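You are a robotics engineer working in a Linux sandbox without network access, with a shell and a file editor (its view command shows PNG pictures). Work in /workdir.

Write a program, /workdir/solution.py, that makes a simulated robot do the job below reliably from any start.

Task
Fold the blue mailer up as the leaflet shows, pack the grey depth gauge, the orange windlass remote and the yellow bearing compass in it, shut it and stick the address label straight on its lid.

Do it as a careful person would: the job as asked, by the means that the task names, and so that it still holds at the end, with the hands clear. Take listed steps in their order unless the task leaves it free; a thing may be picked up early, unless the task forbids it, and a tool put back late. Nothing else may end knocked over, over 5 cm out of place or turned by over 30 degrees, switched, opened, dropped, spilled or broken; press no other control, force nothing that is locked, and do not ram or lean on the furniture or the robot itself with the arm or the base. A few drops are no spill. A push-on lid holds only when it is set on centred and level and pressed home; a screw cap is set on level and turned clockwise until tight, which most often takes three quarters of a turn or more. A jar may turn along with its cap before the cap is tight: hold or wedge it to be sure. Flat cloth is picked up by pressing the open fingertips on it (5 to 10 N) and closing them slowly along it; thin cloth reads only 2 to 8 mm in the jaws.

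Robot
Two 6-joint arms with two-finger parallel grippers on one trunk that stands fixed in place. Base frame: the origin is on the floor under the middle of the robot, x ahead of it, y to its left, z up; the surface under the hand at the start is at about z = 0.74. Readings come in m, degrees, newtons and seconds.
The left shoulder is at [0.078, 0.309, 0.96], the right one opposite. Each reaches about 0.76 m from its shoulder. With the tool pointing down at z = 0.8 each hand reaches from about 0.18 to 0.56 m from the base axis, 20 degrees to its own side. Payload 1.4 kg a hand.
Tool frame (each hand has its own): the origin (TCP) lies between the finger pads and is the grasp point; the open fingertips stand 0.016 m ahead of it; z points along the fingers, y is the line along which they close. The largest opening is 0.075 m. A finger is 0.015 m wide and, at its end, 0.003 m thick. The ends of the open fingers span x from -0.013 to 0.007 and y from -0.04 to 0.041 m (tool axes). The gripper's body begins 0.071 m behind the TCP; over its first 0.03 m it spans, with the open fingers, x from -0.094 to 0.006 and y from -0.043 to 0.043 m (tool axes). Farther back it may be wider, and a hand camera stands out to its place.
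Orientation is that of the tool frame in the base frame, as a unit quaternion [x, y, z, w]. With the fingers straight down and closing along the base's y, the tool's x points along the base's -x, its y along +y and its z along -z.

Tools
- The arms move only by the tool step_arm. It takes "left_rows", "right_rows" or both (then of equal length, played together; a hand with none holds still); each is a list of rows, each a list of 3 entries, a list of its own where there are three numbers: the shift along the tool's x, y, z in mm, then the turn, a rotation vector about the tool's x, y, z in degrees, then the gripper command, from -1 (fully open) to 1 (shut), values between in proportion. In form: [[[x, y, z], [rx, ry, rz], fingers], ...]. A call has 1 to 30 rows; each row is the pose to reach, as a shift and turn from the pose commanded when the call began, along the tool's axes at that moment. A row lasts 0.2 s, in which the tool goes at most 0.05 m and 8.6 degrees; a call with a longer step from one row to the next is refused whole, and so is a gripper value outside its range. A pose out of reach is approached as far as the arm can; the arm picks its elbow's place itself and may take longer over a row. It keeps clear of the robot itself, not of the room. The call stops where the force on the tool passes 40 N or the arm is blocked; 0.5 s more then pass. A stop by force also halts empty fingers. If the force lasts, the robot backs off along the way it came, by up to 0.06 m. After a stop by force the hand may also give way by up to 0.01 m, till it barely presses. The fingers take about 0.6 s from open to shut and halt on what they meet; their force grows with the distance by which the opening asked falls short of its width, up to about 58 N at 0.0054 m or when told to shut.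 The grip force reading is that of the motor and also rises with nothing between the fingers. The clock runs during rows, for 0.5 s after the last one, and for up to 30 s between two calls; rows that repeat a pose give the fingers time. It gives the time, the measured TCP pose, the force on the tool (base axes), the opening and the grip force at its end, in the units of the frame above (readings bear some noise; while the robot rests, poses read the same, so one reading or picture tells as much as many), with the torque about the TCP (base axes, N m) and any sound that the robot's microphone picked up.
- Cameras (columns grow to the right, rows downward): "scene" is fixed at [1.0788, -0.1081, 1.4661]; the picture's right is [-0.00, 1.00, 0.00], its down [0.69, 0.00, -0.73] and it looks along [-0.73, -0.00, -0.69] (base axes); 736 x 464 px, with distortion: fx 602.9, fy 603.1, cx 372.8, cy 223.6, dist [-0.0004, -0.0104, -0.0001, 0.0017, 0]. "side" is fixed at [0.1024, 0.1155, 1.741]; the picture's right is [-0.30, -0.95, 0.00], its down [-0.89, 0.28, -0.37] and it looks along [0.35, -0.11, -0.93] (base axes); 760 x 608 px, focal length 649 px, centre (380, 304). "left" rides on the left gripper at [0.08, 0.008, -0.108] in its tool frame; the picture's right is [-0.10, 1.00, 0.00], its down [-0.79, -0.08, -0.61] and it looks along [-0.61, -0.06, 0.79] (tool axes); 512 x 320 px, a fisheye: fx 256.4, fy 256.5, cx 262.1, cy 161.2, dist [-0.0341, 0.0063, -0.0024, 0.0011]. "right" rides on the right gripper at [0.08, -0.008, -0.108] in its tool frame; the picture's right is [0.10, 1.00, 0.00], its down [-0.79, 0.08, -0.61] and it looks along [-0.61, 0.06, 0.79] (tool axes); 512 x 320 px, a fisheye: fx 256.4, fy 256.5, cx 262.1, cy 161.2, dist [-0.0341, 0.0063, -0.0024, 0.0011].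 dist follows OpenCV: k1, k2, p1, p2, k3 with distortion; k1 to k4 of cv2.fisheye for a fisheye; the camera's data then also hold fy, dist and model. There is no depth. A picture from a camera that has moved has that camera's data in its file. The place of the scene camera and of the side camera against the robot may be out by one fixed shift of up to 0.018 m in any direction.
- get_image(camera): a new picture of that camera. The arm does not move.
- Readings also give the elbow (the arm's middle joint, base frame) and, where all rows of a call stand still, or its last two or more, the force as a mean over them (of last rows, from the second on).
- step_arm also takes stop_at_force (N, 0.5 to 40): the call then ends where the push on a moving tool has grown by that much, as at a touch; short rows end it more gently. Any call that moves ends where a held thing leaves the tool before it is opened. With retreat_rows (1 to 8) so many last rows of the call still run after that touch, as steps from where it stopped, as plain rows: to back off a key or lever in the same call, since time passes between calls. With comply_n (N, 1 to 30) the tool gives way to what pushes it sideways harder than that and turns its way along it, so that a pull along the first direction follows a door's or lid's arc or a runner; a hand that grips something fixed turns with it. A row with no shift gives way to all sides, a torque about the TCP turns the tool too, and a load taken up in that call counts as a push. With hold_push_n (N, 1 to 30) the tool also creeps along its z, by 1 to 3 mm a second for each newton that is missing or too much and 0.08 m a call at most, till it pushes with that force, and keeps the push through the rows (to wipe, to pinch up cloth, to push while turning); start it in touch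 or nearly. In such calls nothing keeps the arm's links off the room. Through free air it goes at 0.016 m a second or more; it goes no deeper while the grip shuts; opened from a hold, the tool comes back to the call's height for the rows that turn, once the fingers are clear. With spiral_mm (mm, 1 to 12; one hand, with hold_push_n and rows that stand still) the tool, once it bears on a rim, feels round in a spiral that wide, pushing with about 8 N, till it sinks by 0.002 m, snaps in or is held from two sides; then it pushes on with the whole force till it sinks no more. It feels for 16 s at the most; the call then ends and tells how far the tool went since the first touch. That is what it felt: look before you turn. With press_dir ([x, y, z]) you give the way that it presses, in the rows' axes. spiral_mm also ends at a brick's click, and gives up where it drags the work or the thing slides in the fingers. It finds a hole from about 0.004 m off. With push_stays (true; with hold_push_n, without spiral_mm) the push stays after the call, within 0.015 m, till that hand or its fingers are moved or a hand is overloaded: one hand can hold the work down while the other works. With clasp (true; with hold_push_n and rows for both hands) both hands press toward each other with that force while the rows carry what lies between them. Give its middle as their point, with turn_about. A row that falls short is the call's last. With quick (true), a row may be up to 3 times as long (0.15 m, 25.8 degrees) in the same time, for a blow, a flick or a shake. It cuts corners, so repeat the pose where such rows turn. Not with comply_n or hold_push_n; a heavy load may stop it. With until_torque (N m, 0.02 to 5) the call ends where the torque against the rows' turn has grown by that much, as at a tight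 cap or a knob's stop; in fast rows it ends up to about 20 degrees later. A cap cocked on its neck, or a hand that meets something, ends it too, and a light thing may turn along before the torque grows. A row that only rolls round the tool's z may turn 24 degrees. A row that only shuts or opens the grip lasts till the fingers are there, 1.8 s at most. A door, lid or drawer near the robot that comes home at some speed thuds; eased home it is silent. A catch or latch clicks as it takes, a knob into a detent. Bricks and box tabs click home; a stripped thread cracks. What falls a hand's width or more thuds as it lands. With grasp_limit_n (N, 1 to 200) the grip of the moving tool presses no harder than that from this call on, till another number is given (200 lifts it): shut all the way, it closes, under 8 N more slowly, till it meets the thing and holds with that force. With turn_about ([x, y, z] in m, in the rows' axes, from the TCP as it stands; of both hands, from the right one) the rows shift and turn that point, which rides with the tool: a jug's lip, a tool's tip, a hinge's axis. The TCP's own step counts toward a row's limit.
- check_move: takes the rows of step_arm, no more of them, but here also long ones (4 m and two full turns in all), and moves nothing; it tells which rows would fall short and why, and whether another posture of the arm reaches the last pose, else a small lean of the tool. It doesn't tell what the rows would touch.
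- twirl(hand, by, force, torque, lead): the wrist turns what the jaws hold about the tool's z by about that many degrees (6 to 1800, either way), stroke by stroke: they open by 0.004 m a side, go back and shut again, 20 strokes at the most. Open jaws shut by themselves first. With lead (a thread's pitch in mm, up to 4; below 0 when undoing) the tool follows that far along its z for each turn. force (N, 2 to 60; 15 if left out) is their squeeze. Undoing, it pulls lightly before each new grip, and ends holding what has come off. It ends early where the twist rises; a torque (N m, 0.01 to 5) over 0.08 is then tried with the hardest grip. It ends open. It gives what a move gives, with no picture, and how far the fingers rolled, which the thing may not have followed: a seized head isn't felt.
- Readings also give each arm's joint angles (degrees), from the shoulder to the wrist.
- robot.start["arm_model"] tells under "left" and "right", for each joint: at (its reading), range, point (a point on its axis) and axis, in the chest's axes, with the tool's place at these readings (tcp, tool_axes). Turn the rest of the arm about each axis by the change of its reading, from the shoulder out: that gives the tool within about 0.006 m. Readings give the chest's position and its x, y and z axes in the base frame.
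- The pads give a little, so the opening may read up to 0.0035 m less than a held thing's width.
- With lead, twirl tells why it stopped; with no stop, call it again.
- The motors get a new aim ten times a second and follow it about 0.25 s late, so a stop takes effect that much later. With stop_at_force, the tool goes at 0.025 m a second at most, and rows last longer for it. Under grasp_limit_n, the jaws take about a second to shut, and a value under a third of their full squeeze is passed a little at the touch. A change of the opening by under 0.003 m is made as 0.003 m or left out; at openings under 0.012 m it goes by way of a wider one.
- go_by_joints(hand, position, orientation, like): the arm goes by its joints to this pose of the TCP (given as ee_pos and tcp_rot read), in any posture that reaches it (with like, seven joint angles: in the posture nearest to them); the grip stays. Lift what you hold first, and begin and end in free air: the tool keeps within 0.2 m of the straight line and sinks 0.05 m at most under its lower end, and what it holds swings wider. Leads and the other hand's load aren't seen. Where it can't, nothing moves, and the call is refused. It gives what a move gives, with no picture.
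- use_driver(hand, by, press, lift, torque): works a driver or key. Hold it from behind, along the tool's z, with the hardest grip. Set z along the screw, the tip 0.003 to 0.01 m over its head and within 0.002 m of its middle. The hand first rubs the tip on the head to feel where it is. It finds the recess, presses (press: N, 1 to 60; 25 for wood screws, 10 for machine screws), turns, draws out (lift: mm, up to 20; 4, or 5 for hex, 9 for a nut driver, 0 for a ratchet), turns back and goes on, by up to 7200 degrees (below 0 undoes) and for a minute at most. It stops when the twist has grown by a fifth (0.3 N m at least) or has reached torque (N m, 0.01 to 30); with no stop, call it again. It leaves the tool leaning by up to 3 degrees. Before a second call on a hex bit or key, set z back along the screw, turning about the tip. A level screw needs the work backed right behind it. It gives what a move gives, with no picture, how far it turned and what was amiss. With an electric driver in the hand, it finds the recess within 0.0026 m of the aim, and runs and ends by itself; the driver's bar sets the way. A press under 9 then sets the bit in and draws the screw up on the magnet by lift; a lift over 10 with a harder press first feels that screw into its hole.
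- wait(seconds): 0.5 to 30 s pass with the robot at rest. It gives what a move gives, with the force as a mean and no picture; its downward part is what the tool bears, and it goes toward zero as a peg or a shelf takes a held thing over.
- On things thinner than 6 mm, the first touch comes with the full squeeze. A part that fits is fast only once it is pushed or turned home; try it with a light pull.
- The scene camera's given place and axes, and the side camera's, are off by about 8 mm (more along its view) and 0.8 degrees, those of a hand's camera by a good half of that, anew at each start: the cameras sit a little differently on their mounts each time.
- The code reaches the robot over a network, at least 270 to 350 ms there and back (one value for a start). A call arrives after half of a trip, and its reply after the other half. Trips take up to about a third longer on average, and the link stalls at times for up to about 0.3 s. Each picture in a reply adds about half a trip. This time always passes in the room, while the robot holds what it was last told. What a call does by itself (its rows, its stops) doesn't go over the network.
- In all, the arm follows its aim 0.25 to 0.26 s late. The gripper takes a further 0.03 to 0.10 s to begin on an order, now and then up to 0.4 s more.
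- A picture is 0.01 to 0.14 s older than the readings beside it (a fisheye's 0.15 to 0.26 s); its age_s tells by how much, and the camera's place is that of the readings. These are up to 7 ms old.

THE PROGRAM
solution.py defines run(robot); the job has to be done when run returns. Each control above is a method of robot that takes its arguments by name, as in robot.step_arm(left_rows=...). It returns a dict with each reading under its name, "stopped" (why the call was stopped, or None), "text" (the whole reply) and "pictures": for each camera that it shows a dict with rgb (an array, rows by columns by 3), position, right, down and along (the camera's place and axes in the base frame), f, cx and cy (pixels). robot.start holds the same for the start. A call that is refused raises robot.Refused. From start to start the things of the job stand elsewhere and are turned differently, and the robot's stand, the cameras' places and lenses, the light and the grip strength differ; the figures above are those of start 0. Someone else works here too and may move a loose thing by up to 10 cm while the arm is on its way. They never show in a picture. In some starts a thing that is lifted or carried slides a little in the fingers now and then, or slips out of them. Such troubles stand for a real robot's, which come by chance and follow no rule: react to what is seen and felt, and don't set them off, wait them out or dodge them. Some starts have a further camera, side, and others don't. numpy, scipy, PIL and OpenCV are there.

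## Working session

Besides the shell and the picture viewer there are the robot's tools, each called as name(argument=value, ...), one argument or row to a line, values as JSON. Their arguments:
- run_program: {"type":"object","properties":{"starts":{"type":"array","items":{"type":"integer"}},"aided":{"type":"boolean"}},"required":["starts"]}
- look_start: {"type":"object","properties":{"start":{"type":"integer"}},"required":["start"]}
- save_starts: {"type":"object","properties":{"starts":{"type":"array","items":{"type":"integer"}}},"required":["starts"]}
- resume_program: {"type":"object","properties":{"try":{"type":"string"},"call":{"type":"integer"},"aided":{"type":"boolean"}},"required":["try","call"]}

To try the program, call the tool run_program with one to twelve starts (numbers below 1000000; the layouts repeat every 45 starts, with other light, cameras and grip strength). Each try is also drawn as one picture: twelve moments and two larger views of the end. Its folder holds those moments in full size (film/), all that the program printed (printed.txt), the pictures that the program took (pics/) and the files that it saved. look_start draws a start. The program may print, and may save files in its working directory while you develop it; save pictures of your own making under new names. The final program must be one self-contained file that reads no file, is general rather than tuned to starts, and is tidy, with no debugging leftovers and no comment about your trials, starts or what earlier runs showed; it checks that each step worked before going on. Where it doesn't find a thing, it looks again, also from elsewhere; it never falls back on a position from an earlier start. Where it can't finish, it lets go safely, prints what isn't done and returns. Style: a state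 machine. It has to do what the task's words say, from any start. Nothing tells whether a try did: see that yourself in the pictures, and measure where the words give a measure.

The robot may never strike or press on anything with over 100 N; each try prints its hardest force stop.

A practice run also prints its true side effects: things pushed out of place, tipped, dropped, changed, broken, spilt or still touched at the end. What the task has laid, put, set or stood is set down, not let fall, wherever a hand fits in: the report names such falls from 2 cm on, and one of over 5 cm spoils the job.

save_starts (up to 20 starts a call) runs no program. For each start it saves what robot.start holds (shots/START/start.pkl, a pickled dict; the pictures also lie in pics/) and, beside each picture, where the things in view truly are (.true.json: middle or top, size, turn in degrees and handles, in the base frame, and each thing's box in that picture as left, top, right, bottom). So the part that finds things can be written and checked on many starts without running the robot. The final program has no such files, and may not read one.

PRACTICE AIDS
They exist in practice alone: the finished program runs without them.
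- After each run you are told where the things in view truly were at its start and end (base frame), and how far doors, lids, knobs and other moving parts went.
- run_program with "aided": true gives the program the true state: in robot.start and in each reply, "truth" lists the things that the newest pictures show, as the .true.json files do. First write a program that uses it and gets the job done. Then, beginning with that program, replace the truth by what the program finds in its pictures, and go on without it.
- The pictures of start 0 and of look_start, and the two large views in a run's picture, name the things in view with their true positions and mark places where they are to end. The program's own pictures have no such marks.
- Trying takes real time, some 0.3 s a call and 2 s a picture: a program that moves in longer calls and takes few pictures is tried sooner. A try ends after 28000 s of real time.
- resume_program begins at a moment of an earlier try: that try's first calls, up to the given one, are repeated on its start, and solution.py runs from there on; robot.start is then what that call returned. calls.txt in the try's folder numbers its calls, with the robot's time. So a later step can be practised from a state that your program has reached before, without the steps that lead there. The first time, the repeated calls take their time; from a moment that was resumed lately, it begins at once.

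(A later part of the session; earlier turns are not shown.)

run_program(
  starts=[100,101,102,103,104,105,106,107,108,109,110,111],
  aided=false,
)

```text
start 100: the program ran to its end; ended at 2455 s after 1076 calls; force stops 0; side effects: none; picture: runs/076_start100/film.png
truly, at the start (base frame, m): blue mailer middle [0.343, -0.1, 0.741], turned -72.0 degrees; grey depth gauge middle [0.614, 0.238, 0.758], turned -93.0 degrees; blue mailer inside top [0.347, -0.098, 0.743], turned -72.0 degrees; orange windlass remote middle [0.524, 0.238, 0.758], turned -86.0 degrees; yellow bearing compass middle [0.439, 0.238, 0.758], turned -90.0 degrees; address label middle [0.502, -0.347, 0.815], turned -108.0 degrees; blue mailer right outer wall middle [0.386, -0.23, 0.741], turned to 0.0 degrees (shut 90.0, open 0.0); blue mailer right front ear middle [0.294, -0.25, 0.741], turned to -0.0 degrees (shut 90.0, open 0.0); blue mailer front wall middle [0.253, -0.129, 0.741], turned to 0.0 degrees (shut 90.0, open 0.0); blue mailer right wall top middle [0.398, -0.265, 0.741], turned to 0.0 degrees (shut 90.0, open 0.0); blue mailer right back ear middle [0.472, -0.191, 0.741], turned to 0.0 degrees (shut 90.0, open 0.0); blue mailer back wall middle [0.434, -0.07, 0.741], turned to -0.0 degrees (shut 90.0, open 0.0); blue mailer right inner wall middle [0.409, -0.299, 0.741], turned to 0.0 degrees (shut 90.0, open 0.0); blue mailer left outer wall middle [0.301, 0.031, 0.741], turned to 0.0 degrees (shut 90.0, open 0.0); blue mailer left front ear middle [0.215, -0.008, 0.741], turned to -0.0 degrees (shut 90.0, open 0.0); blue mailer right lid wing middle [0.56, -0.152, 0.741], turned to 0.0 degrees (shut 90.0, open 0.0)
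truly, at the end (base frame, m): blue mailer middle [0.339, 0.011, 0.741], turned -101.0 degrees; grey depth gauge middle [0.37, 0.066, 0.752], turned 167.0 degrees; blue mailer inside top [0.343, 0.01, 0.743], turned -101.0 degrees; orange windlass remote middle [0.342, 0.011, 0.752], turned 170.0 degrees; yellow bearing compass middle [0.341, -0.044, 0.752], turned -113.0 degrees; address label middle [0.335, -0.011, 0.808], turned -102.0 degrees; blue mailer left wall top middle [0.359, 0.109, 0.809], turned to 82.3 degrees (shut 90.0, open 0.0); label feeder middle [0.539, -0.358, 0.777], turned -108.0 degrees; blue mailer left front ear middle [0.325, 0.116, 0.774], turned to 89.6 degrees (shut 90.0, open 0.0); blue mailer left outer wall middle [0.36, 0.113, 0.775], turned to 89.6 degrees (shut 90.0, open 0.0); blue mailer left inner wall middle [0.358, 0.106, 0.776], turned to 97.0 degrees (shut 90.0, open 0.0); blue mailer left lid wing middle [0.358, 0.101, 0.781], turned to 91.0 degrees (shut 90.0, open 0.0); blue mailer right wall top middle [0.319, -0.087, 0.809], turned to 81.2 degrees (shut 90.0, open 0.0); blue mailer left back ear middle [0.392, 0.103, 0.773], turned to 89.6 degrees (shut 90.0, open 0.0); instrument board middle [0.529, 0.238, 0.744], turned -90.0 degrees; blue mailer right outer wall middle [0.318, -0.09, 0.775], turned to 89.7 degrees (shut 90.0, open 0.0)
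truly, parts that move: blue mailer right outer wall turns from 90 (shut) to 0 (open) degrees: 0 at the start, 0 to 90.4 on the way, 89.7 at the end; blue mailer right front ear turns from 90 (shut) to 0 (open) degrees: -0 at the start, -29 to 146.8 on the way, 89.6 at the end; blue mailer front wall turns from 90 (shut) to 0 (open) degrees: 0 at the start, 0 to 147.3 on the way, 89.2 at the end; blue mailer right wall top turns from 90 (shut) to 0 (open) degrees: 0 at the start, -0.8 to 99.5 on the way, 81.2 at the end; blue mailer right back ear turns from 90 (shut) to 0 (open) degrees: 0 at the start, 0 to 145.3 on the way, 89.6 at the end; blue mailer back wall turns from 90 (shut) to 0 (open) degrees: -0 at the start, -0 to 91.1 on the way, 91.1 at the end; blue mailer right inner wall turns from 90 (shut) to 0 (open) degrees: 0 at the start, 0 to 108.1 on the way, 98.1 at the end; blue mailer left outer wall turns from 90 (shut) to 0 (open) degrees: 0 at the start, -0.1 to 90.4 on the way, 89.6 at the end
Setback at "fold the lid flaps": no free way for the left hand
Setback at "fold the lid flaps": no free way for the left hand
Setback at "fold the lid flaps": no free way for the left hand
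The mailer is folded, packed, shut and labelled.

start 101: the program ran to its end; ended at 1185 s after 490 calls; force stops 0; side effects: none; picture: runs/076_start101/film.png
truly, at the start (base frame, m): blue mailer middle [0.35, -0.015, 0.741], turned -101.0 degrees; grey depth gauge middle [0.694, 0.277, 0.758], turned -89.0 degrees; blue mailer inside top [0.354, -0.016, 0.743], turned -101.0 degrees; orange windlass remote middle [0.605, 0.27, 0.758], turned -82.0 degrees; yellow bearing compass middle [0.52, 0.264, 0.758], turned -86.0 degrees; address label middle [0.476, -0.333, 0.815], turned -68.0 degrees; blue mailer left inner wall middle [0.39, 0.191, 0.741], turned to 0.0 degrees (shut 90.0, open 0.0); blue mailer left wall top middle [0.383, 0.155, 0.741], turned to 0.0 degrees (shut 90.0, open 0.0); blue mailer left outer wall middle [0.376, 0.119, 0.741], turned to 0.0 degrees (shut 90.0, open 0.0); blue mailer front wall middle [0.257, 0.003, 0.741], turned to 0.0 degrees (shut 90.0, open 0.0); blue mailer left front ear middle [0.283, 0.128, 0.741], turned to -0.0 degrees (shut 90.0, open 0.0); blue mailer right front ear middle [0.233, -0.122, 0.741], turned to -0.0 degrees (shut 90.0, open 0.0); blue mailer left back ear middle [0.466, 0.092, 0.741], turned to 0.0 degrees (shut 90.0, open 0.0); blue mailer right outer wall middle [0.324, -0.15, 0.741], turned to 0.0 degrees (shut 90.0, open 0.0); blue mailer right wall top middle [0.316, -0.186, 0.741], turned to 0.0 degrees (shut 90.0, open 0.0); blue mailer back wall middle [0.443, -0.034, 0.741], turned to -0.0 degrees (shut 90.0, open 0.0)
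truly, at the end (base frame, m): blue mailer middle [0.369, 0.107, 0.763], turned -103.0 degrees; grey depth gauge middle [0.695, 0.277, 0.758], turned -89.0 degrees; blue mailer inside top [0.373, 0.106, 0.763], turned -103.0 degrees; orange windlass remote middle [0.605, 0.271, 0.758], turned -82.0 degrees; yellow bearing compass middle [0.52, 0.265, 0.758], turned -86.0 degrees; address label middle [0.476, -0.333, 0.815], turned -68.0 degrees; blue mailer right front ear middle [0.325, 0.013, 0.807], turned to 87.5 degrees (shut 90.0, open 0.0); blue mailer right inner wall middle [0.325, -0.097, 0.773], turned to 17.7 degrees (shut 90.0, open 0.0); blue mailer right wall top middle [0.33, -0.062, 0.763], turned to 0.2 degrees (shut 90.0, open 0.0); blue mailer right outer wall middle [0.338, -0.026, 0.763], turned to 0.2 degrees (shut 90.0, open 0.0); blue mailer left front ear middle [0.371, 0.211, 0.807], turned to 87.0 degrees (shut 90.0, open 0.0); blue mailer right back ear middle [0.425, -0.01, 0.778], turned to 87.8 degrees (shut 90.0, open 0.0); blue mailer left inner wall middle [0.42, 0.309, 0.774], turned to 17.4 degrees (shut 90.0, open 0.0); blue mailer left wall top middle [0.409, 0.276, 0.764], turned to 0.2 degrees (shut 90.0, open 0.0); blue mailer front wall middle [0.323, 0.118, 0.816], turned to 87.7 degrees (shut 90.0, open 0.0); blue mailer left outer wall middle [0.4, 0.24, 0.764], turned to 0.9 degrees (shut 90.0, open 0.0)
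truly, parts that move: blue mailer left inner wall turns from 90 (shut) to 0 (open) degrees: 0 at the start, 0 to 37.4 on the way, 17.4 at the end; blue mailer left wall top turns from 90 (shut) to 0 (open) degrees: 0 at the start, -0.4 to 1.4 on the way, 0.2 at the end; blue mailer left outer wall turns from 90 (shut) to 0 (open) degrees: 0 at the start, -0.2 to 0.9 on the way, 0.9 at the end; blue mailer front wall turns from 90 (shut) to 0 (open) degrees: 0 at the start, 0 to 145.2 on the way, 87.7 at the end; blue mailer left front ear turns from 90 (shut) to 0 (open) degrees: -0 at the start, -24.5 to 146.6 on the way, 87 at the end; blue mailer right front ear turns from 90 (shut) to 0 (open) degrees: -0 at the start, -24.5 to 147 on the way, 87.5 at the end; blue mailer left back ear turns from 90 (shut) to 0 (open) degrees: 0 at the start, 0 to 147 on the way, 87.4 at the end; blue mailer right outer wall turns from 90 (shut) to 0 (open) degrees: 0 at the start, 0 to 0.7 on the way, 0.2 at the end
Setback at "hoist the back": the back wall is not upright
Setback at "hoist the back": the mailer is not where it was
Setback at "hoist the back": the mailer is not where it was
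Setback at "hoist the back": the mailer is not where it was
Setback at "hoist the back": the mailer is not where it was
Setback at "hoist the back": the mailer is not where it was
Stopped at "hoist the back". Not done: fold the mailer up, pack the grey depth gauge, pack the orange windlass remote, pack the yellow bearing compass, shut the lid, stick the label on.

start 102: the program ran to its end; ended at 2360 s after 1019 calls; force stops 0; side effects: none; picture: runs/076_start102/film.png
truly, at the start (base frame, m): blue mailer middle [0.344, -0.18, 0.741], turned -89.0 degrees; grey depth gauge middle [0.633, 0.177, 0.758], turned -94.0 degrees; blue mailer inside top [0.348, -0.18, 0.743], turned -89.0 degrees; orange windlass remote middle [0.543, 0.179, 0.758], turned -87.0 degrees; yellow bearing compass middle [0.458, 0.181, 0.758], turned -91.0 degrees; address label middle [0.524, -0.445, 0.815], turned -105.0 degrees; blue mailer back wall middle [0.439, -0.179, 0.741], turned to -0.0 degrees (shut 90.0, open 0.0); blue mailer front wall middle [0.249, -0.181, 0.741], turned to 0.0 degrees (shut 90.0, open 0.0); blue mailer left outer wall middle [0.342, -0.043, 0.741], turned to 0.0 degrees (shut 90.0, open 0.0); blue mailer right outer wall middle [0.346, -0.317, 0.741], turned to 0.0 degrees (shut 90.0, open 0.0); blue mailer left back ear middle [0.436, -0.052, 0.741], turned to 0.0 degrees (shut 90.0, open 0.0); blue mailer right back ear middle [0.439, -0.307, 0.741], turned to 0.0 degrees (shut 90.0, open 0.0); blue mailer left front ear middle [0.249, -0.054, 0.741], turned to -0.0 degrees (shut 90.0, open 0.0); blue mailer right front ear middle [0.252, -0.309, 0.741], turned to -0.0 degrees (shut 90.0, open 0.0); blue mailer left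 wall top middle [0.342, -0.006, 0.741], turned to 0.0 degrees (shut 90.0, open 0.0); blue mailer right wall top middle [0.346, -0.354, 0.741], turned to 0.0 degrees (shut 90.0, open 0.0)
truly, at the end (base frame, m): blue mailer middle [0.348, -0.074, 0.741], turned -95.0 degrees; grey depth gauge middle [0.366, -0.019, 0.752], turned -6.0 degrees; blue mailer inside top [0.352, -0.075, 0.743], turned -95.0 degrees; orange windlass remote middle [0.353, -0.079, 0.752], turned 176.0 degrees; yellow bearing compass middle [0.355, -0.133, 0.752], turned 172.0 degrees; address label middle [0.345, -0.093, 0.808], turned -96.0 degrees; blue mailer right wall top middle [0.339, -0.174, 0.809], turned to 80.3 degrees (shut 90.0, open 0.0); blue mailer right outer wall middle [0.338, -0.177, 0.775], turned to 89.7 degrees (shut 90.0, open 0.0); blue mailer right inner wall middle [0.339, -0.17, 0.777], turned to 99.0 degrees (shut 90.0, open 0.0); blue mailer right lid wing middle [0.34, -0.165, 0.781], turned to 92.1 degrees (shut 90.0, open 0.0); blue mailer right front ear middle [0.305, -0.171, 0.774], turned to 89.6 degrees (shut 90.0, open 0.0); blue mailer right back ear middle [0.372, -0.177, 0.773], turned to 89.6 degrees (shut 90.0, open 0.0); label feeder middle [0.56, -0.455, 0.777], turned -105.0 degrees; blue mailer lid middle [0.348, -0.074, 0.806], turned to 91.1 degrees (shut 90.0, open 0.0); blue mailer front wall middle [0.287, -0.069, 0.775], turned to 89.2 degrees (shut 90.0, open 0.0); blue mailer tuck flap middle [0.29, -0.069, 0.774], turned to 88.6 degrees (shut 90.0, open 0.0)
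truly, parts that move: blue mailer back wall turns from 90 (shut) to 0 (open) degrees: -0 at the start, -0 to 91.1 on the way, 91.1 at the end; blue mailer front wall turns from 90 (shut) to 0 (open) degrees: 0 at the start, 0 to 147.2 on the way, 89.2 at the end; blue mailer left outer wall turns from 90 (shut) to 0 (open) degrees: 0 at the start, -0.1 to 90.4 on the way, 89.6 at the end; blue mailer right outer wall turns from 90 (shut) to 0 (open) degrees: 0 at the start, 0 to 90.4 on the way, 89.7 at the end; blue mailer left back ear turns from 90 (shut) to 0 (open) degrees: 0 at the start, 0 to 149.9 on the way, 89.6 at the end; blue mailer right back ear turns from 90 (shut) to 0 (open) degrees: 0 at the start, 0 to 144.4 on the way, 89.6 at the end; blue mailer left front ear turns from 90 (shut) to 0 (open) degrees: -0 at the start, -28.3 to 146.9 on the way, 89.5 at the end; blue mailer right front ear turns from 90 (shut) to 0 (open) degrees: -0 at the start, -28.3 to 146.5 on the way, 89.6 at the end
The mailer is folded, packed, shut and labelled.

start 103: the program ran to its end; ended at 2518 s after 1076 calls; force stops 1, the hardest at 40 N; side effects: none; picture: runs/076_start103/film.png
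truly, at the start (base frame, m): blue mailer middle [0.437, -0.214, 0.741], turned -68.0 degrees; grey depth gauge middle [0.661, 0.117, 0.758], turned -94.0 degrees; blue mailer inside top [0.44, -0.212, 0.743], turned -68.0 degrees; orange windlass remote middle [0.571, 0.118, 0.758], turned -87.0 degrees; yellow bearing compass middle [0.486, 0.12, 0.758], turned -91.0 degrees; address label middle [0.611, -0.441, 0.815], turned -124.0 degrees; blue mailer right front ear middle [0.398, -0.367, 0.741], turned to -0.0 degrees (shut 90.0, open 0.0); blue mailer front wall middle [0.349, -0.25, 0.741], turned to 0.0 degrees (shut 90.0, open 0.0); blue mailer right wall top middle [0.502, -0.375, 0.741], turned to 0.0 degrees (shut 90.0, open 0.0); blue mailer right inner wall middle [0.516, -0.408, 0.741], turned to 0.0 degrees (shut 90.0, open 0.0); blue mailer right outer wall middle [0.488, -0.341, 0.741], turned to 0.0 degrees (shut 90.0, open 0.0); teal crew t-shirt middle [0.672, 0.356, 0.774], its own corners (two of the hem, then the upper outer ends) [[0.638, 0.245, 0.751], [0.729, 0.351, 0.746], [0.715, 0.364, 0.758], [0.598, 0.317, 0.745]], the middle of its top edge [0.701, 0.419, 0.749], 19% lying open; white washing basket middle [0.68, 0.348, 0.77], turned 0.0 degrees
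truly, at the end (base frame, m): blue mailer middle [0.366, -0.118, 0.741], turned -92.0 degrees; grey depth gauge middle [0.376, -0.062, 0.752], turned -3.0 degrees; blue mailer inside top [0.37, -0.118, 0.743], turned -92.0 degrees; orange windlass remote middle [0.375, -0.124, 0.752], turned -3.0 degrees; yellow bearing compass middle [0.37, -0.176, 0.752], turned -105.0 degrees; address label middle [0.611, -0.441, 0.815], turned -124.0 degrees; blue mailer left lid wing middle [0.365, -0.026, 0.82], turned to 92.2 degrees (shut 90.0, open 0.0); blue mailer left wall top middle [0.37, -0.018, 0.809], turned to 81.3 degrees (shut 90.0, open 0.0); blue mailer left front ear middle [0.336, -0.016, 0.773], turned to 89.6 degrees (shut 90.0, open 0.0); blue mailer left outer wall middle [0.37, -0.014, 0.775], turned to 89.7 degrees (shut 90.0, open 0.0); blue mailer left inner wall middle [0.37, -0.021, 0.777], turned to 98.0 degrees (shut 90.0, open 0.0); blue mailer left back ear middle [0.403, -0.019, 0.773], turned to 89.6 degrees (shut 90.0, open 0.0); blue mailer tuck flap middle [0.296, -0.115, 0.869], turned to 40.8 degrees (shut 90.0, open 0.0); blue mailer lid middle [0.376, -0.118, 0.841], turned to 56.3 degrees (shut 90.0, open 0.0); blue mailer front wall middle [0.305, -0.115, 0.775], turned to 90.6 degrees (shut 90.0, open 0.0); blue mailer right lid wing middle [0.358, -0.209, 0.82], turned to 92.0 degrees (shut 90.0, open 0.0)
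truly, parts that move: blue mailer right front ear turns from 90 (shut) to 0 (open) degrees: -0 at the start, -23.6 to 147 on the way, 89.6 at the end; blue mailer front wall turns from 90 (shut) to 0 (open) degrees: 0 at the start, 0 to 144.9 on the way, 90.6 at the end; blue mailer right wall top turns from 90 (shut) to 0 (open) degrees: 0 at the start, -0.6 to 99.1 on the way, 87.6 at the end; blue mailer right inner wall turns from 90 (shut) to 0 (open) degrees: 0 at the start, 0 to 105.2 on the way, 91.8 at the end; blue mailer right outer wall turns from 90 (shut) to 0 (open) degrees: 0 at the start, 0 to 90.4 on the way, 89.6 at the end; blue mailer left inner wall turns from 90 (shut) to 0 (open) degrees: 0 at the start, 0 to 107.4 on the way, 98 at the end; blue mailer left front ear turns from 90 (shut) to 0 (open) degrees: -0 at the start, -23.6 to 147 on the way, 89.6 at the end; blue mailer left wall top turns from 90 (shut) to 0 (open) degrees: 0 at the start, -0.3 to 99.5 on the way, 81.3 at the end
Setback at "fold the front": stopped in row 5 (right hand): the force on the tool passed its limit at 40 N (the readings are from after the stop); the commanded pose is now the measured one
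Setback at "open the lid": there is no room for the hands
Setback at "open the lid": there is no room for the hands
Stopped at "open the lid". Not done: shut the lid, stick the label on.

start 104: the program ran to its end; ended at 2102 s after 874 calls; force stops 0; side effects: none; picture: runs/076_start104/film.png
truly, at the start (base frame, m): blue mailer middle [0.394, -0.033, 0.741], turned -76.0 degrees; grey depth gauge middle [0.628, 0.269, 0.758], turned -97.0 degrees; blue mailer inside top [0.397, -0.032, 0.743], turned -76.0 degrees; orange windlass remote middle [0.538, 0.275, 0.758], turned -90.0 degrees; yellow bearing compass middle [0.454, 0.281, 0.758], turned -94.0 degrees; address label middle [0.533, -0.335, 0.815], turned -53.0 degrees; blue mailer front wall middle [0.302, -0.057, 0.741], turned to 0.0 degrees (shut 90.0, open 0.0); blue mailer left inner wall middle [0.342, 0.17, 0.741], turned to 0.0 degrees (shut 90.0, open 0.0); blue mailer right front ear middle [0.334, -0.18, 0.741], turned to -0.0 degrees (shut 90.0, open 0.0); blue mailer left wall top middle [0.351, 0.135, 0.741], turned to 0.0 degrees (shut 90.0, open 0.0); blue mailer right outer wall middle [0.427, -0.166, 0.741], turned to 0.0 degrees (shut 90.0, open 0.0); blue mailer left outer wall middle [0.36, 0.099, 0.741], turned to 0.0 degrees (shut 90.0, open 0.0); blue mailer right wall top middle [0.436, -0.202, 0.741], turned to 0.0 degrees (shut 90.0, open 0.0); blue mailer left back ear middle [0.453, 0.113, 0.741], turned to 0.0 degrees (shut 90.0, open 0.0); blue mailer left front ear middle [0.271, 0.067, 0.741], turned to -0.0 degrees (shut 90.0, open 0.0); blue mailer right inner wall middle [0.445, -0.237, 0.741], turned to 0.0 degrees (shut 90.0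, open 0.0)
truly, at the end (base frame, m): blue mailer middle [0.362, -0.034, 0.741], turned -90.0 degrees; grey depth gauge middle [0.385, 0.023, 0.752], turned 179.0 degrees; blue mailer inside top [0.366, -0.034, 0.743], turned -90.0 degrees; orange windlass remote middle [0.362, -0.029, 0.752], turned 1.0 degrees; yellow bearing compass middle [0.365, -0.088, 0.752], turned -115.0 degrees; address label middle [0.361, -0.056, 0.808], turned -91.0 degrees; blue mailer right wall top middle [0.362, -0.134, 0.809], turned to 80.0 degrees (shut 90.0, open 0.0); blue mailer right outer wall middle [0.362, -0.137, 0.775], turned to 89.7 degrees (shut 90.0, open 0.0); blue mailer right front ear middle [0.327, -0.134, 0.774], turned to 89.6 degrees (shut 90.0, open 0.0); blue mailer right inner wall middle [0.362, -0.13, 0.777], turned to 99.3 degrees (shut 90.0, open 0.0); blue mailer right lid wing middle [0.362, -0.125, 0.781], turned to 91.9 degrees (shut 90.0, open 0.0); blue mailer right back ear middle [0.395, -0.134, 0.773], turned to 89.6 degrees (shut 90.0, open 0.0); label feeder middle [0.563, -0.313, 0.777], turned -53.0 degrees; instrument board middle [0.543, 0.275, 0.744], turned -94.0 degrees; blue mailer left wall top middle [0.363, 0.066, 0.809], turned to 82.4 degrees (shut 90.0, open 0.0); blue mailer left outer wall middle [0.363, 0.07, 0.775], turned to 89.6 degrees (shut 90.0, open 0.0)
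truly, parts that move: blue mailer front wall turns from 90 (shut) to 0 (open) degrees: 0 at the start, 0 to 147.3 on the way, 89.2 at the end; blue mailer left inner wall turns from 90 (shut) to 0 (open) degrees: 0 at the start, 0 to 104.5 on the way, 96.9 at the end; blue mailer right front ear turns from 90 (shut) to 0 (open) degrees: -0 at the start, -29.2 to 146.7 on the way, 89.6 at the end; blue mailer left wall top turns from 90 (shut) to 0 (open) degrees: 0 at the start, -0.4 to 99.3 on the way, 82.4 at the end; blue mailer right outer wall turns from 90 (shut) to 0 (open) degrees: 0 at the start, 0 to 90.4 on the way, 89.7 at the end; blue mailer left outer wall turns from 90 (shut) to 0 (open) degrees: 0 at the start, 0 to 90.4 on the way, 89.6 at the end; blue mailer right wall top turns from 90 (shut) to 0 (open) degrees: 0 at the start, -0.8 to 99.6 on the way, 80 at the end; blue mailer left back ear turns from 90 (shut) to 0 (open) degrees: 0 at the start, 0 to 147.7 on the way, 89.6 at the end
The mailer is folded, packed, shut and labelled.

start 105: the program ran to its end; ended at 2443 s after 1058 calls; force stops 0; side effects: none; picture: runs/076_start105/film.png
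truly, at the start (base frame, m): blue mailer middle [0.242, -0.06, 0.741], turned -91.0 degrees; grey depth gauge middle [0.408, 0.19, 0.758], turned 85.0 degrees; blue mailer inside top [0.246, -0.061, 0.743], turned -91.0 degrees; orange windlass remote middle [0.498, 0.188, 0.758], turned 92.0 degrees; yellow bearing compass middle [0.583, 0.186, 0.758], turned 89.0 degrees; address label middle [0.417, -0.497, 0.815], turned -68.0 degrees; blue mailer right back ear middle [0.333, -0.19, 0.741], turned to 0.0 degrees (shut 90.0, open 0.0); blue mailer right lid wing middle [0.428, -0.181, 0.741], turned to 0.0 degrees (shut 90.0, open 0.0); blue mailer right outer wall middle [0.239, -0.197, 0.741], turned to 0.0 degrees (shut 90.0, open 0.0); blue mailer back wall middle [0.337, -0.062, 0.741], turned to -0.0 degrees (shut 90.0, open 0.0); blue mailer right wall top middle [0.238, -0.234, 0.741], turned to 0.0 degrees (shut 90.0, open 0.0); blue mailer lid middle [0.43, -0.064, 0.741], turned to -0.0 degrees (shut 90.0, open 0.0); blue mailer right inner wall middle [0.237, -0.271, 0.741], turned to 0.0 degrees (shut 90.0, open 0.0); teal crew t-shirt middle [0.522, 0.406, 0.774], its own corners (two of the hem, then the upper outer ends) [[0.488, 0.295, 0.751], [0.579, 0.401, 0.746], [0.565, 0.414, 0.758], [0.448, 0.367, 0.745]], the middle of its top edge [0.551, 0.469, 0.749], 19% lying open; blue mailer tuck flap middle [0.52, -0.066, 0.741], turned to -0.0 degrees (shut 90.0, open 0.0); blue mailer right front ear middle [0.145, -0.186, 0.741], turned to -0.0 degrees (shut 90.0, open 0.0)
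truly, at the end (base frame, m): blue mailer middle [0.356, -0.01, 0.741], turned -122.0 degrees; grey depth gauge middle [0.394, 0.027, 0.752], turned 151.0 degrees; blue mailer inside top [0.36, -0.012, 0.743], turned -122.0 degrees; orange windlass remote middle [0.359, -0.023, 0.752], turned 151.0 degrees; yellow bearing compass middle [0.336, -0.068, 0.752], turned -15.0 degrees; address label middle [0.345, -0.021, 0.808], turned 58.0 degrees; label feeder middle [0.452, -0.483, 0.777], turned -68.0 degrees; teal crew t-shirt middle [0.522, 0.406, 0.774], its own corners (two of the hem, then the upper outer ends) [[0.488, 0.295, 0.751], [0.579, 0.401, 0.746], [0.565, 0.414, 0.758], [0.448, 0.367, 0.745]], the middle of its top edge [0.551, 0.469, 0.749], 19% lying open; blue mailer right wall top middle [0.303, -0.095, 0.809], turned to 80.2 degrees (shut 90.0, open 0.0); white washing basket middle [0.53, 0.398, 0.77], turned 0.0 degrees; blue mailer right back ear middle [0.331, -0.112, 0.773], turned to 89.6 degrees (shut 90.0, open 0.0); blue mailer right outer wall middle [0.301, -0.098, 0.775], turned to 89.7 degrees (shut 90.0, open 0.0); blue mailer right inner wall middle [0.305, -0.092, 0.777], turned to 99.1 degrees (shut 90.0, open 0.0); blue mailer right lid wing middle [0.308, -0.088, 0.781], turned to 91.1 degrees (shut 90.0, open 0.0); blue mailer left front ear middle [0.381, 0.093, 0.774], turned to 89.6 degrees (shut 90.0, open 0.0); instrument board middle [0.493, 0.189, 0.744], turned 88.0 degrees
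truly, parts that move: blue mailer right back ear turns from 90 (shut) to 0 (open) degrees: 0 at the start, 0 to 149.8 on the way, 89.6 at the end; blue mailer right lid wing turns from 90 (shut) to 0 (open) degrees: 0 at the start, -0.7 to 153.3 on the way, 91.1 at the end; blue mailer right outer wall turns from 90 (shut) to 0 (open) degrees: 0 at the start, -0.1 to 90.4 on the way, 89.7 at the end; blue mailer back wall turns from 90 (shut) to 0 (open) degrees: -0 at the start, -0.1 to 91.1 on the way, 91.1 at the end; blue mailer right wall top turns from 90 (shut) to 0 (open) degrees: 0 at the start, -0.2 to 99.3 on the way, 80.2 at the end; blue mailer lid turns from 90 (shut) to 0 (open) degrees: -0 at the start, -2 to 91.1 on the way, 91.1 at the end; blue mailer right inner wall turns from 90 (shut) to 0 (open) degrees: 0 at the start, 0 to 110.3 on the way, 99.1 at the end; blue mailer tuck flap turns from 90 (shut) to 0 (open) degrees: -0 at the start, -0 to 123.3 on the way, 88.6 at the end
Setback at "shut the lid": there is no room for the hands
The mailer is folded, packed, shut and labelled.

start 106: the program ran to its end; ended at 2502 s after 1078 calls; force stops 0; side effects: none; picture: runs/076_start106/film.png
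truly, at the start (base frame, m): blue mailer middle [0.303, -0.057, 0.741], turned -93.0 degrees; grey depth gauge middle [0.535, 0.328, 0.758], turned -96.0 degrees; blue mailer inside top [0.307, -0.057, 0.743], turned -93.0 degrees; orange windlass remote middle [0.445, 0.333, 0.758], turned -89.0 degrees; yellow bearing compass middle [0.36, 0.337, 0.758], turned -93.0 degrees; address label middle [0.421, -0.294, 0.815], turned -79.0 degrees; label feeder middle [0.458, -0.287, 0.777], turned -79.0 degrees; blue mailer left inner wall middle [0.314, 0.153, 0.741], turned to 0.0 degrees (shut 90.0, open 0.0); blue mailer left wall top middle [0.312, 0.117, 0.741], turned to 0.0 degrees (shut 90.0, open 0.0); blue mailer right inner wall middle [0.292, -0.266, 0.741], turned to 0.0 degrees (shut 90.0, open 0.0); blue mailer left outer wall middle [0.31, 0.08, 0.741], turned to 0.0 degrees (shut 90.0, open 0.0); instrument board middle [0.45, 0.333, 0.744], turned -93.0 degrees; blue mailer right wall top middle [0.294, -0.23, 0.741], turned to 0.0 degrees (shut 90.0, open 0.0); blue mailer left back ear middle [0.403, 0.066, 0.741], turned to 0.0 degrees (shut 90.0, open 0.0); blue mailer left front ear middle [0.216, 0.076, 0.741], turned to -0.0 degrees (shut 90.0, open 0.0); blue mailer right back ear middle [0.39, -0.189, 0.741], turned to 0.0 degrees (shut 90.0, open 0.0)
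truly, at the end (base frame, m): blue mailer middle [0.375, 0.02, 0.741], turned -72.0 degrees; grey depth gauge middle [0.36, 0.073, 0.752], turned -164.0 degrees; blue mailer inside top [0.379, 0.021, 0.743], turned -72.0 degrees; orange windlass remote middle [0.378, 0.024, 0.752], turned 16.0 degrees; yellow bearing compass middle [0.402, -0.032, 0.752], turned -124.0 degrees; address label middle [0.382, -0.002, 0.808], turned -74.0 degrees; label feeder middle [0.458, -0.287, 0.777], turned -79.0 degrees; instrument board middle [0.45, 0.333, 0.744], turned -93.0 degrees; blue mailer left wall top middle [0.344, 0.115, 0.809], turned to 84.7 degrees (shut 90.0, open 0.0); blue mailer left outer wall middle [0.343, 0.118, 0.775], turned to 89.6 degrees (shut 90.0, open 0.0); blue mailer left back ear middle [0.375, 0.125, 0.773], turned to 89.6 degrees (shut 90.0, open 0.0); blue mailer left inner wall middle [0.345, 0.111, 0.776], turned to 94.6 degrees (shut 90.0, open 0.0); blue mailer left lid wing middle [0.347, 0.107, 0.781], turned to 90.0 degrees (shut 90.0, open 0.0); blue mailer left front ear middle [0.311, 0.104, 0.774], turned to 89.5 degrees (shut 90.0, open 0.0); blue mailer right wall top middle [0.406, -0.076, 0.809], turned to 81.2 degrees (shut 90.0, open 0.0); blue mailer right front ear middle [0.373, -0.086, 0.774], turned to 89.6 degrees (shut 90.0, open 0.0)
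truly, parts that move: blue mailer left inner wall turns from 90 (shut) to 0 (open) degrees: 0 at the start, 0 to 106.2 on the way, 94.6 at the end; blue mailer left wall top turns from 90 (shut) to 0 (open) degrees: 0 at the start, -0.6 to 99.5 on the way, 84.7 at the end; blue mailer right inner wall turns from 90 (shut) to 0 (open) degrees: 0 at the start, 0 to 107.7 on the way, 98.1 at the end; blue mailer left outer wall turns from 90 (shut) to 0 (open) degrees: 0 at the start, 0 to 90.4 on the way, 89.6 at the end; blue mailer right wall top turns from 90 (shut) to 0 (open) degrees: 0 at the start, -0.3 to 99.6 on the way, 81.2 at the end; blue mailer left back ear turns from 90 (shut) to 0 (open) degrees: 0 at the start, 0 to 148.3 on the way, 89.6 at the end; blue mailer left front ear turns from 90 (shut) to 0 (open) degrees: -0 at the start, -14.7 to 147.5 on the way, 89.5 at the end; blue mailer right back ear turns from 90 (shut) to 0 (open) degrees: 0 at the start, 0 to 152.1 on the way, 89.6 at the end
The mailer is folded, packed, shut and labelled.

start 107: the program ran to its end; ended at 2585 s after 1180 calls; force stops 0; side effects: none; picture: runs/076_start107/film.png
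truly, at the start (base frame, m): blue mailer middle [0.394, -0.206, 0.741], turned -64.0 degrees; grey depth gauge middle [0.665, 0.111, 0.758], turned -97.0 degrees; blue mailer inside top [0.397, -0.204, 0.743], turned -64.0 degrees; orange windlass remote middle [0.575, 0.117, 0.758], turned -90.0 degrees; yellow bearing compass middle [0.49, 0.122, 0.758], turned -94.0 degrees; address label middle [0.564, -0.504, 0.815], turned -96.0 degrees; blue mailer front wall middle [0.309, -0.248, 0.741], turned to 0.0 degrees (shut 90.0, open 0.0); blue mailer left front ear middle [0.253, -0.133, 0.741], turned to -0.0 degrees (shut 90.0, open 0.0); blue mailer right front ear middle [0.367, -0.362, 0.741], turned to -0.0 degrees (shut 90.0, open 0.0); blue mailer left outer wall middle [0.333, -0.083, 0.741], turned to 0.0 degrees (shut 90.0, open 0.0); blue mailer right outer wall middle [0.455, -0.328, 0.741], turned to 0.0 degrees (shut 90.0, open 0.0); blue mailer back wall middle [0.479, -0.163, 0.741], turned to -0.0 degrees (shut 90.0, open 0.0); blue mailer left wall top middle [0.316, -0.05, 0.741], turned to 0.0 degrees (shut 90.0, open 0.0); blue mailer right wall top middle [0.471, -0.361, 0.741], turned to 0.0 degrees (shut 90.0, open 0.0); blue mailer left back ear middle [0.421, -0.05, 0.741], turned to 0.0 degrees (shut 90.0, open 0.0); blue mailer right back ear middle [0.535, -0.278, 0.741], turned to 0.0 degrees (shut 90.0, open 0.0)
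truly, at the end (base frame, m): address label middle [0.359, -0.164, 0.808], turned -105.0 degrees; blue mailer right wall top middle [0.342, -0.238, 0.809], turned to 80.3 degrees (shut 90.0, open 0.0); blue mailer right outer wall middle [0.341, -0.241, 0.775], turned to 89.7 degrees (shut 90.0, open 0.0); blue mailer right inner wall middle [0.342, -0.235, 0.777], turned to 99.0 degrees (shut 90.0, open 0.0); blue mailer lid middle [0.365, -0.141, 0.806], turned to 91.1 degrees (shut 90.0, open 0.0); blue mailer back wall middle [0.424, -0.155, 0.775], turned to 91.1 degrees (shut 90.0, open 0.0); blue mailer front wall middle [0.304, -0.127, 0.775], turned to 89.3 degrees (shut 90.0, open 0.0); blue mailer tuck flap middle [0.307, -0.127, 0.774], turned to 88.5 degrees (shut 90.0, open 0.0); blue mailer left wall top middle [0.388, -0.043, 0.809], turned to 83.5 degrees (shut 90.0, open 0.0); blue mailer left lid wing middle [0.386, -0.052, 0.781], turned to 90.8 degrees (shut 90.0, open 0.0); blue mailer left inner wall middle [0.387, -0.047, 0.776], turned to 95.9 degrees (shut 90.0, open 0.0); label feeder middle [0.602, -0.508, 0.777], turned -96.0 degrees; blue mailer left outer wall middle [0.388, -0.04, 0.775], turned to 89.6 degrees (shut 90.0, open 0.0); teal crew t-shirt middle [0.672, 0.356, 0.774], its own corners (two of the hem, then the upper outer ends) [[0.638, 0.245, 0.751], [0.729, 0.351, 0.746], [0.715, 0.364, 0.758], [0.598, 0.317, 0.745]], the middle of its top edge [0.701, 0.419, 0.749], 19% lying open; instrument board middle [0.579, 0.116, 0.744], turned -94.0 degrees; white washing basket middle [0.68, 0.348, 0.77], turned 0.0 degrees
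truly, parts that move: blue mailer front wall turns from 90 (shut) to 0 (open) degrees: 0 at the start, 0 to 145.1 on the way, 89.3 at the end; blue mailer left front ear turns from 90 (shut) to 0 (open) degrees: -0 at the start, -24.2 to 146.8 on the way, 89.5 at the end; blue mailer right front ear turns from 90 (shut) to 0 (open) degrees: -0 at the start, -24.2 to 146.7 on the way, 89.6 at the end; blue mailer left outer wall turns from 90 (shut) to 0 (open) degrees: 0 at the start, -0.1 to 90.4 on the way, 89.6 at the end; blue mailer right outer wall turns from 90 (shut) to 0 (open) degrees: 0 at the start, -0.1 to 90.4 on the way, 89.7 at the end; blue mailer back wall turns from 90 (shut) to 0 (open) degrees: -0 at the start, -0 to 91.1 on the way, 91.1 at the end; blue mailer left wall top turns from 90 (shut) to 0 (open) degrees: 0 at the start, -0.4 to 99.3 on the way, 83.5 at the end; blue mailer right wall top turns from 90 (shut) to 0 (open) degrees: 0 at the start, -0.5 to 99.5 on the way, 80.3 at the end
Setback at "lift the back": the fingers hold nothing
Setback at "fetch an item": stopped in row 8 (left hand): the arm was blocked (hand on something outside); the commanded pose is now the measured one
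The mailer is folded, packed, shut and labelled.

start 108: the program ran to its end; ended at 2563 s after 1100 calls; force stops 0; side effects: none; picture: runs/076_start108/film.png
truly, at the start (base frame, m): blue mailer middle [0.271, -0.075, 0.741], turned -71.0 degrees; grey depth gauge middle [0.532, 0.238, 0.758], turned -91.0 degrees; blue mailer inside top [0.275, -0.074, 0.743], turned -71.0 degrees; orange windlass remote middle [0.443, 0.234, 0.758], turned -84.0 degrees; yellow bearing compass middle [0.358, 0.231, 0.758], turned -88.0 degrees; address label middle [0.408, -0.404, 0.815], turned -86.0 degrees; blue mailer right outer wall middle [0.316, -0.204, 0.741], turned to 0.0 degrees (shut 90.0, open 0.0); blue mailer right back ear middle [0.401, -0.165, 0.741], turned to 0.0 degrees (shut 90.0, open 0.0); blue mailer right wall top middle [0.328, -0.239, 0.741], turned to 0.0 degrees (shut 90.0, open 0.0); blue mailer right inner wall middle [0.34, -0.273, 0.741], turned to 0.0 degrees (shut 90.0, open 0.0); blue mailer back wall middle [0.361, -0.044, 0.741], turned to -0.0 degrees (shut 90.0, open 0.0); blue mailer right front ear middle [0.225, -0.226, 0.741], turned to -0.0 degrees (shut 90.0, open 0.0); blue mailer right lid wing middle [0.488, -0.123, 0.741], turned to 0.0 degrees (shut 90.0, open 0.0); blue mailer front wall middle [0.181, -0.106, 0.741], turned to 0.0 degrees (shut 90.0, open 0.0); teal crew t-shirt middle [0.522, 0.456, 0.774], its own corners (two of the hem, then the upper outer ends) [[0.488, 0.345, 0.751], [0.579, 0.451, 0.746], [0.565, 0.464, 0.758], [0.448, 0.417, 0.745]], the middle of its top edge [0.551, 0.519, 0.749], 19% lying open; blue mailer lid middle [0.449, -0.013, 0.741], turned to -0.0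 degrees (shut 90.0, open 0.0)
truly, at the end (base frame, m): blue mailer middle [0.367, -0.046, 0.741], turned -63.0 degrees; grey depth gauge middle [0.344, 0.011, 0.752], turned -153.0 degrees; blue mailer inside top [0.37, -0.044, 0.743], turned -63.0 degrees; orange windlass remote middle [0.369, -0.037, 0.752], turned 33.0 degrees; yellow bearing compass middle [0.396, -0.092, 0.752], turned -41.0 degrees; address label middle [0.37, -0.064, 0.808], turned -64.0 degrees; label feeder middle [0.446, -0.401, 0.777], turned -86.0 degrees; instrument board middle [0.448, 0.234, 0.744], turned -88.0 degrees; blue mailer right wall top middle [0.412, -0.135, 0.809], turned to 83.2 degrees (shut 90.0, open 0.0); blue mailer right front ear middle [0.381, -0.151, 0.774], turned to 89.5 degrees (shut 90.0, open 0.0); teal crew t-shirt middle [0.522, 0.456, 0.774], its own corners (two of the hem, then the upper outer ends) [[0.488, 0.345, 0.751], [0.579, 0.451, 0.746], [0.565, 0.464, 0.758], [0.448, 0.417, 0.745]], the middle of its top edge [0.551, 0.519, 0.749], 19% lying open; blue mailer right outer wall middle [0.413, -0.138, 0.775], turned to 89.6 degrees (shut 90.0, open 0.0); blue mailer right lid wing middle [0.408, -0.128, 0.781], turned to 90.5 degrees (shut 90.0, open 0.0); white washing basket middle [0.53, 0.448, 0.77], turned 0.0 degrees; blue mailer right inner wall middle [0.41, -0.132, 0.776], turned to 96.1 degrees (shut 90.0, open 0.0); blue mailer right back ear middle [0.441, -0.12, 0.773], turned to 89.6 degrees (shut 90.0, open 0.0)
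truly, parts that move: blue mailer right outer wall turns from 90 (shut) to 0 (open) degrees: 0 at the start, 0 to 90.4 on the way, 89.6 at the end; blue mailer right back ear turns from 90 (shut) to 0 (open) degrees: 0 at the start, 0 to 148.4 on the way, 89.6 at the end; blue mailer right wall top turns from 90 (shut) to 0 (open) degrees: 0 at the start, -0.4 to 99.5 on the way, 83.2 at the end; blue mailer right inner wall turns from 90 (shut) to 0 (open) degrees: 0 at the start, 0 to 108.3 on the way, 96.1 at the end; blue mailer back wall turns from 90 (shut) to 0 (open) degrees: -0 at the start, -0.3 to 91.1 on the way, 91.1 at the end; blue mailer right front ear turns from 90 (shut) to 0 (open) degrees: -0 at the start, -27.9 to 146.2 on the way, 89.5 at the end; blue mailer right lid wing turns from 90 (shut) to 0 (open) degrees: 0 at the start, 0 to 154.5 on the way, 90.5 at the end; blue mailer front wall turns from 90 (shut) to 0 (open) degrees: 0 at the start, 0 to 146.9 on the way, 89.2 at the end
Setback at "fold the lid flaps": no free way for the left hand
The mailer is folded, packed, shut and labelled.

start 109: the program ran to its end; ended at 2217 s after 977 calls; force stops 0; side effects: none; picture: runs/076_start109/film.png
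truly, at the start (base frame, m): blue mailer middle [0.254, -0.177, 0.741], turned -91.0 degrees; grey depth gauge middle [0.529, 0.148, 0.758], turned -104.0 degrees; blue mailer inside top [0.258, -0.177, 0.743], turned -91.0 degrees; orange windlass remote middle [0.441, 0.166, 0.758], turned -97.0 degrees; yellow bearing compass middle [0.358, 0.182, 0.758], turned -101.0 degrees; address label middle [0.404, -0.41, 0.815], turned -103.0 degrees; blue mailer left inner wall middle [0.259, 0.033, 0.741], turned to 0.0 degrees (shut 90.0, open 0.0); blue mailer left wall top middle [0.258, -0.003, 0.741], turned to 0.0 degrees (shut 90.0, open 0.0); blue mailer left outer wall middle [0.257, -0.04, 0.741], turned to 0.0 degrees (shut 90.0, open 0.0); blue mailer left back ear middle [0.351, -0.051, 0.741], turned to 0.0 degrees (shut 90.0, open 0.0); blue mailer left front ear middle [0.163, -0.047, 0.741], turned to -0.0 degrees (shut 90.0, open 0.0); blue mailer back wall middle [0.35, -0.179, 0.741], turned to -0.0 degrees (shut 90.0, open 0.0); blue mailer front wall middle [0.16, -0.175, 0.741], turned to 0.0 degrees (shut 90.0, open 0.0); blue mailer left lid wing middle [0.446, -0.064, 0.741], turned to 0.0 degrees (shut 90.0, open 0.0); instrument board middle [0.446, 0.165, 0.744], turned -101.0 degrees; blue mailer right outer wall middle [0.252, -0.314, 0.741], turned to 0.0 degrees (shut 90.0, open 0.0)
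truly, at the end (base frame, m): blue mailer middle [0.361, -0.024, 0.741], turned -91.0 degrees; grey depth gauge middle [0.371, 0.031, 0.752], turned 176.0 degrees; blue mailer inside top [0.365, -0.024, 0.743], turned -91.0 degrees; orange windlass remote middle [0.362, -0.02, 0.752], turned -3.0 degrees; yellow bearing compass middle [0.355, -0.079, 0.752], turned -81.0 degrees; address label middle [0.356, -0.045, 0.808], turned -91.0 degrees; label feeder middle [0.441, -0.419, 0.777], turned -103.0 degrees; blue mailer right wall top middle [0.358, -0.124, 0.809], turned to 80.4 degrees (shut 90.0, open 0.0); teal crew t-shirt middle [0.522, 0.406, 0.774], its own corners (two of the hem, then the upper outer ends) [[0.488, 0.295, 0.751], [0.579, 0.401, 0.746], [0.565, 0.414, 0.758], [0.448, 0.367, 0.745]], the middle of its top edge [0.551, 0.469, 0.749], 19% lying open; blue mailer right outer wall middle [0.358, -0.128, 0.775], turned to 89.7 degrees (shut 90.0, open 0.0); white washing basket middle [0.53, 0.398, 0.77], turned 0.0 degrees; blue mailer right front ear middle [0.324, -0.123, 0.774], turned to 89.6 degrees (shut 90.0, open 0.0); blue mailer right inner wall middle [0.358, -0.121, 0.777], turned to 98.9 degrees (shut 90.0, open 0.0); blue mailer right lid wing middle [0.359, -0.115, 0.781], turned to 92.5 degrees (shut 90.0, open 0.0); blue mailer right back ear middle [0.391, -0.125, 0.773], turned to 89.6 degrees (shut 90.0, open 0.0); instrument board middle [0.446, 0.165, 0.744], turned -101.0 degrees
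truly, parts that move: blue mailer left inner wall turns from 90 (shut) to 0 (open) degrees: 0 at the start, 0 to 110.7 on the way, 94.7 at the end; blue mailer left wall top turns from 90 (shut) to 0 (open) degrees: 0 at the start, -0.6 to 98.4 on the way, 84.7 at the end; blue mailer left outer wall turns from 90 (shut) to 0 (open) degrees: 0 at the start, 0 to 90.5 on the way, 89.6 at the end; blue mailer left back ear turns from 90 (shut) to 0 (open) degrees: 0 at the start, 0 to 147.3 on the way, 89.6 at the end; blue mailer left front ear turns from 90 (shut) to 0 (open) degrees: -0 at the start, -21.1 to 147.1 on the way, 89.5 at the end; blue mailer back wall turns from 90 (shut) to 0 (open) degrees: -0 at the start, -0.4 to 91.1 on the way, 91.1 at the end; blue mailer front wall turns from 90 (shut) to 0 (open) degrees: 0 at the start, 0 to 144 on the way, 89.3 at the end; blue mailer left lid wing turns from 90 (shut) to 0 (open) degrees: 0 at the start, -0.5 to 151.4 on the way, 90.1 at the end
The mailer is folded, packed, shut and labelled.

start 110: the program ran to its end; ended at 2342 s after 970 calls; force stops 0; side effects: none; picture: runs/076_start110/film.png
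truly, at the start (base frame, m): blue mailer middle [0.293, -0.112, 0.741], turned -81.0 degrees; grey depth gauge middle [0.589, 0.168, 0.758], turned -95.0 degrees; blue mailer inside top [0.297, -0.112, 0.743], turned -81.0 degrees; orange windlass remote middle [0.499, 0.171, 0.758], turned -88.0 degrees; yellow bearing compass middle [0.414, 0.174, 0.758], turned -92.0 degrees; address label middle [0.45, -0.398, 0.815], turned -108.0 degrees; blue mailer right back ear middle [0.407, -0.223, 0.741], turned to 0.0 degrees (shut 90.0, open 0.0); blue mailer right outer wall middle [0.316, -0.247, 0.741], turned to 0.0 degrees (shut 90.0, open 0.0); blue mailer back wall middle [0.387, -0.097, 0.741], turned to -0.0 degrees (shut 90.0, open 0.0); blue mailer right wall top middle [0.322, -0.284, 0.741], turned to 0.0 degrees (shut 90.0, open 0.0); blue mailer right inner wall middle [0.328, -0.319, 0.741], turned to 0.0 degrees (shut 90.0, open 0.0); blue mailer right front ear middle [0.222, -0.253, 0.741], turned to -0.0 degrees (shut 90.0, open 0.0); blue mailer right lid wing middle [0.499, -0.197, 0.741], turned to 0.0 degrees (shut 90.0, open 0.0); blue mailer front wall middle [0.2, -0.128, 0.741], turned to 0.0 degrees (shut 90.0, open 0.0); blue mailer lid middle [0.479, -0.081, 0.741], turned to -0.0 degrees (shut 90.0, open 0.0); blue mailer left back ear middle [0.365, 0.029, 0.741], turned to 0.0 degrees (shut 90.0, open 0.0)
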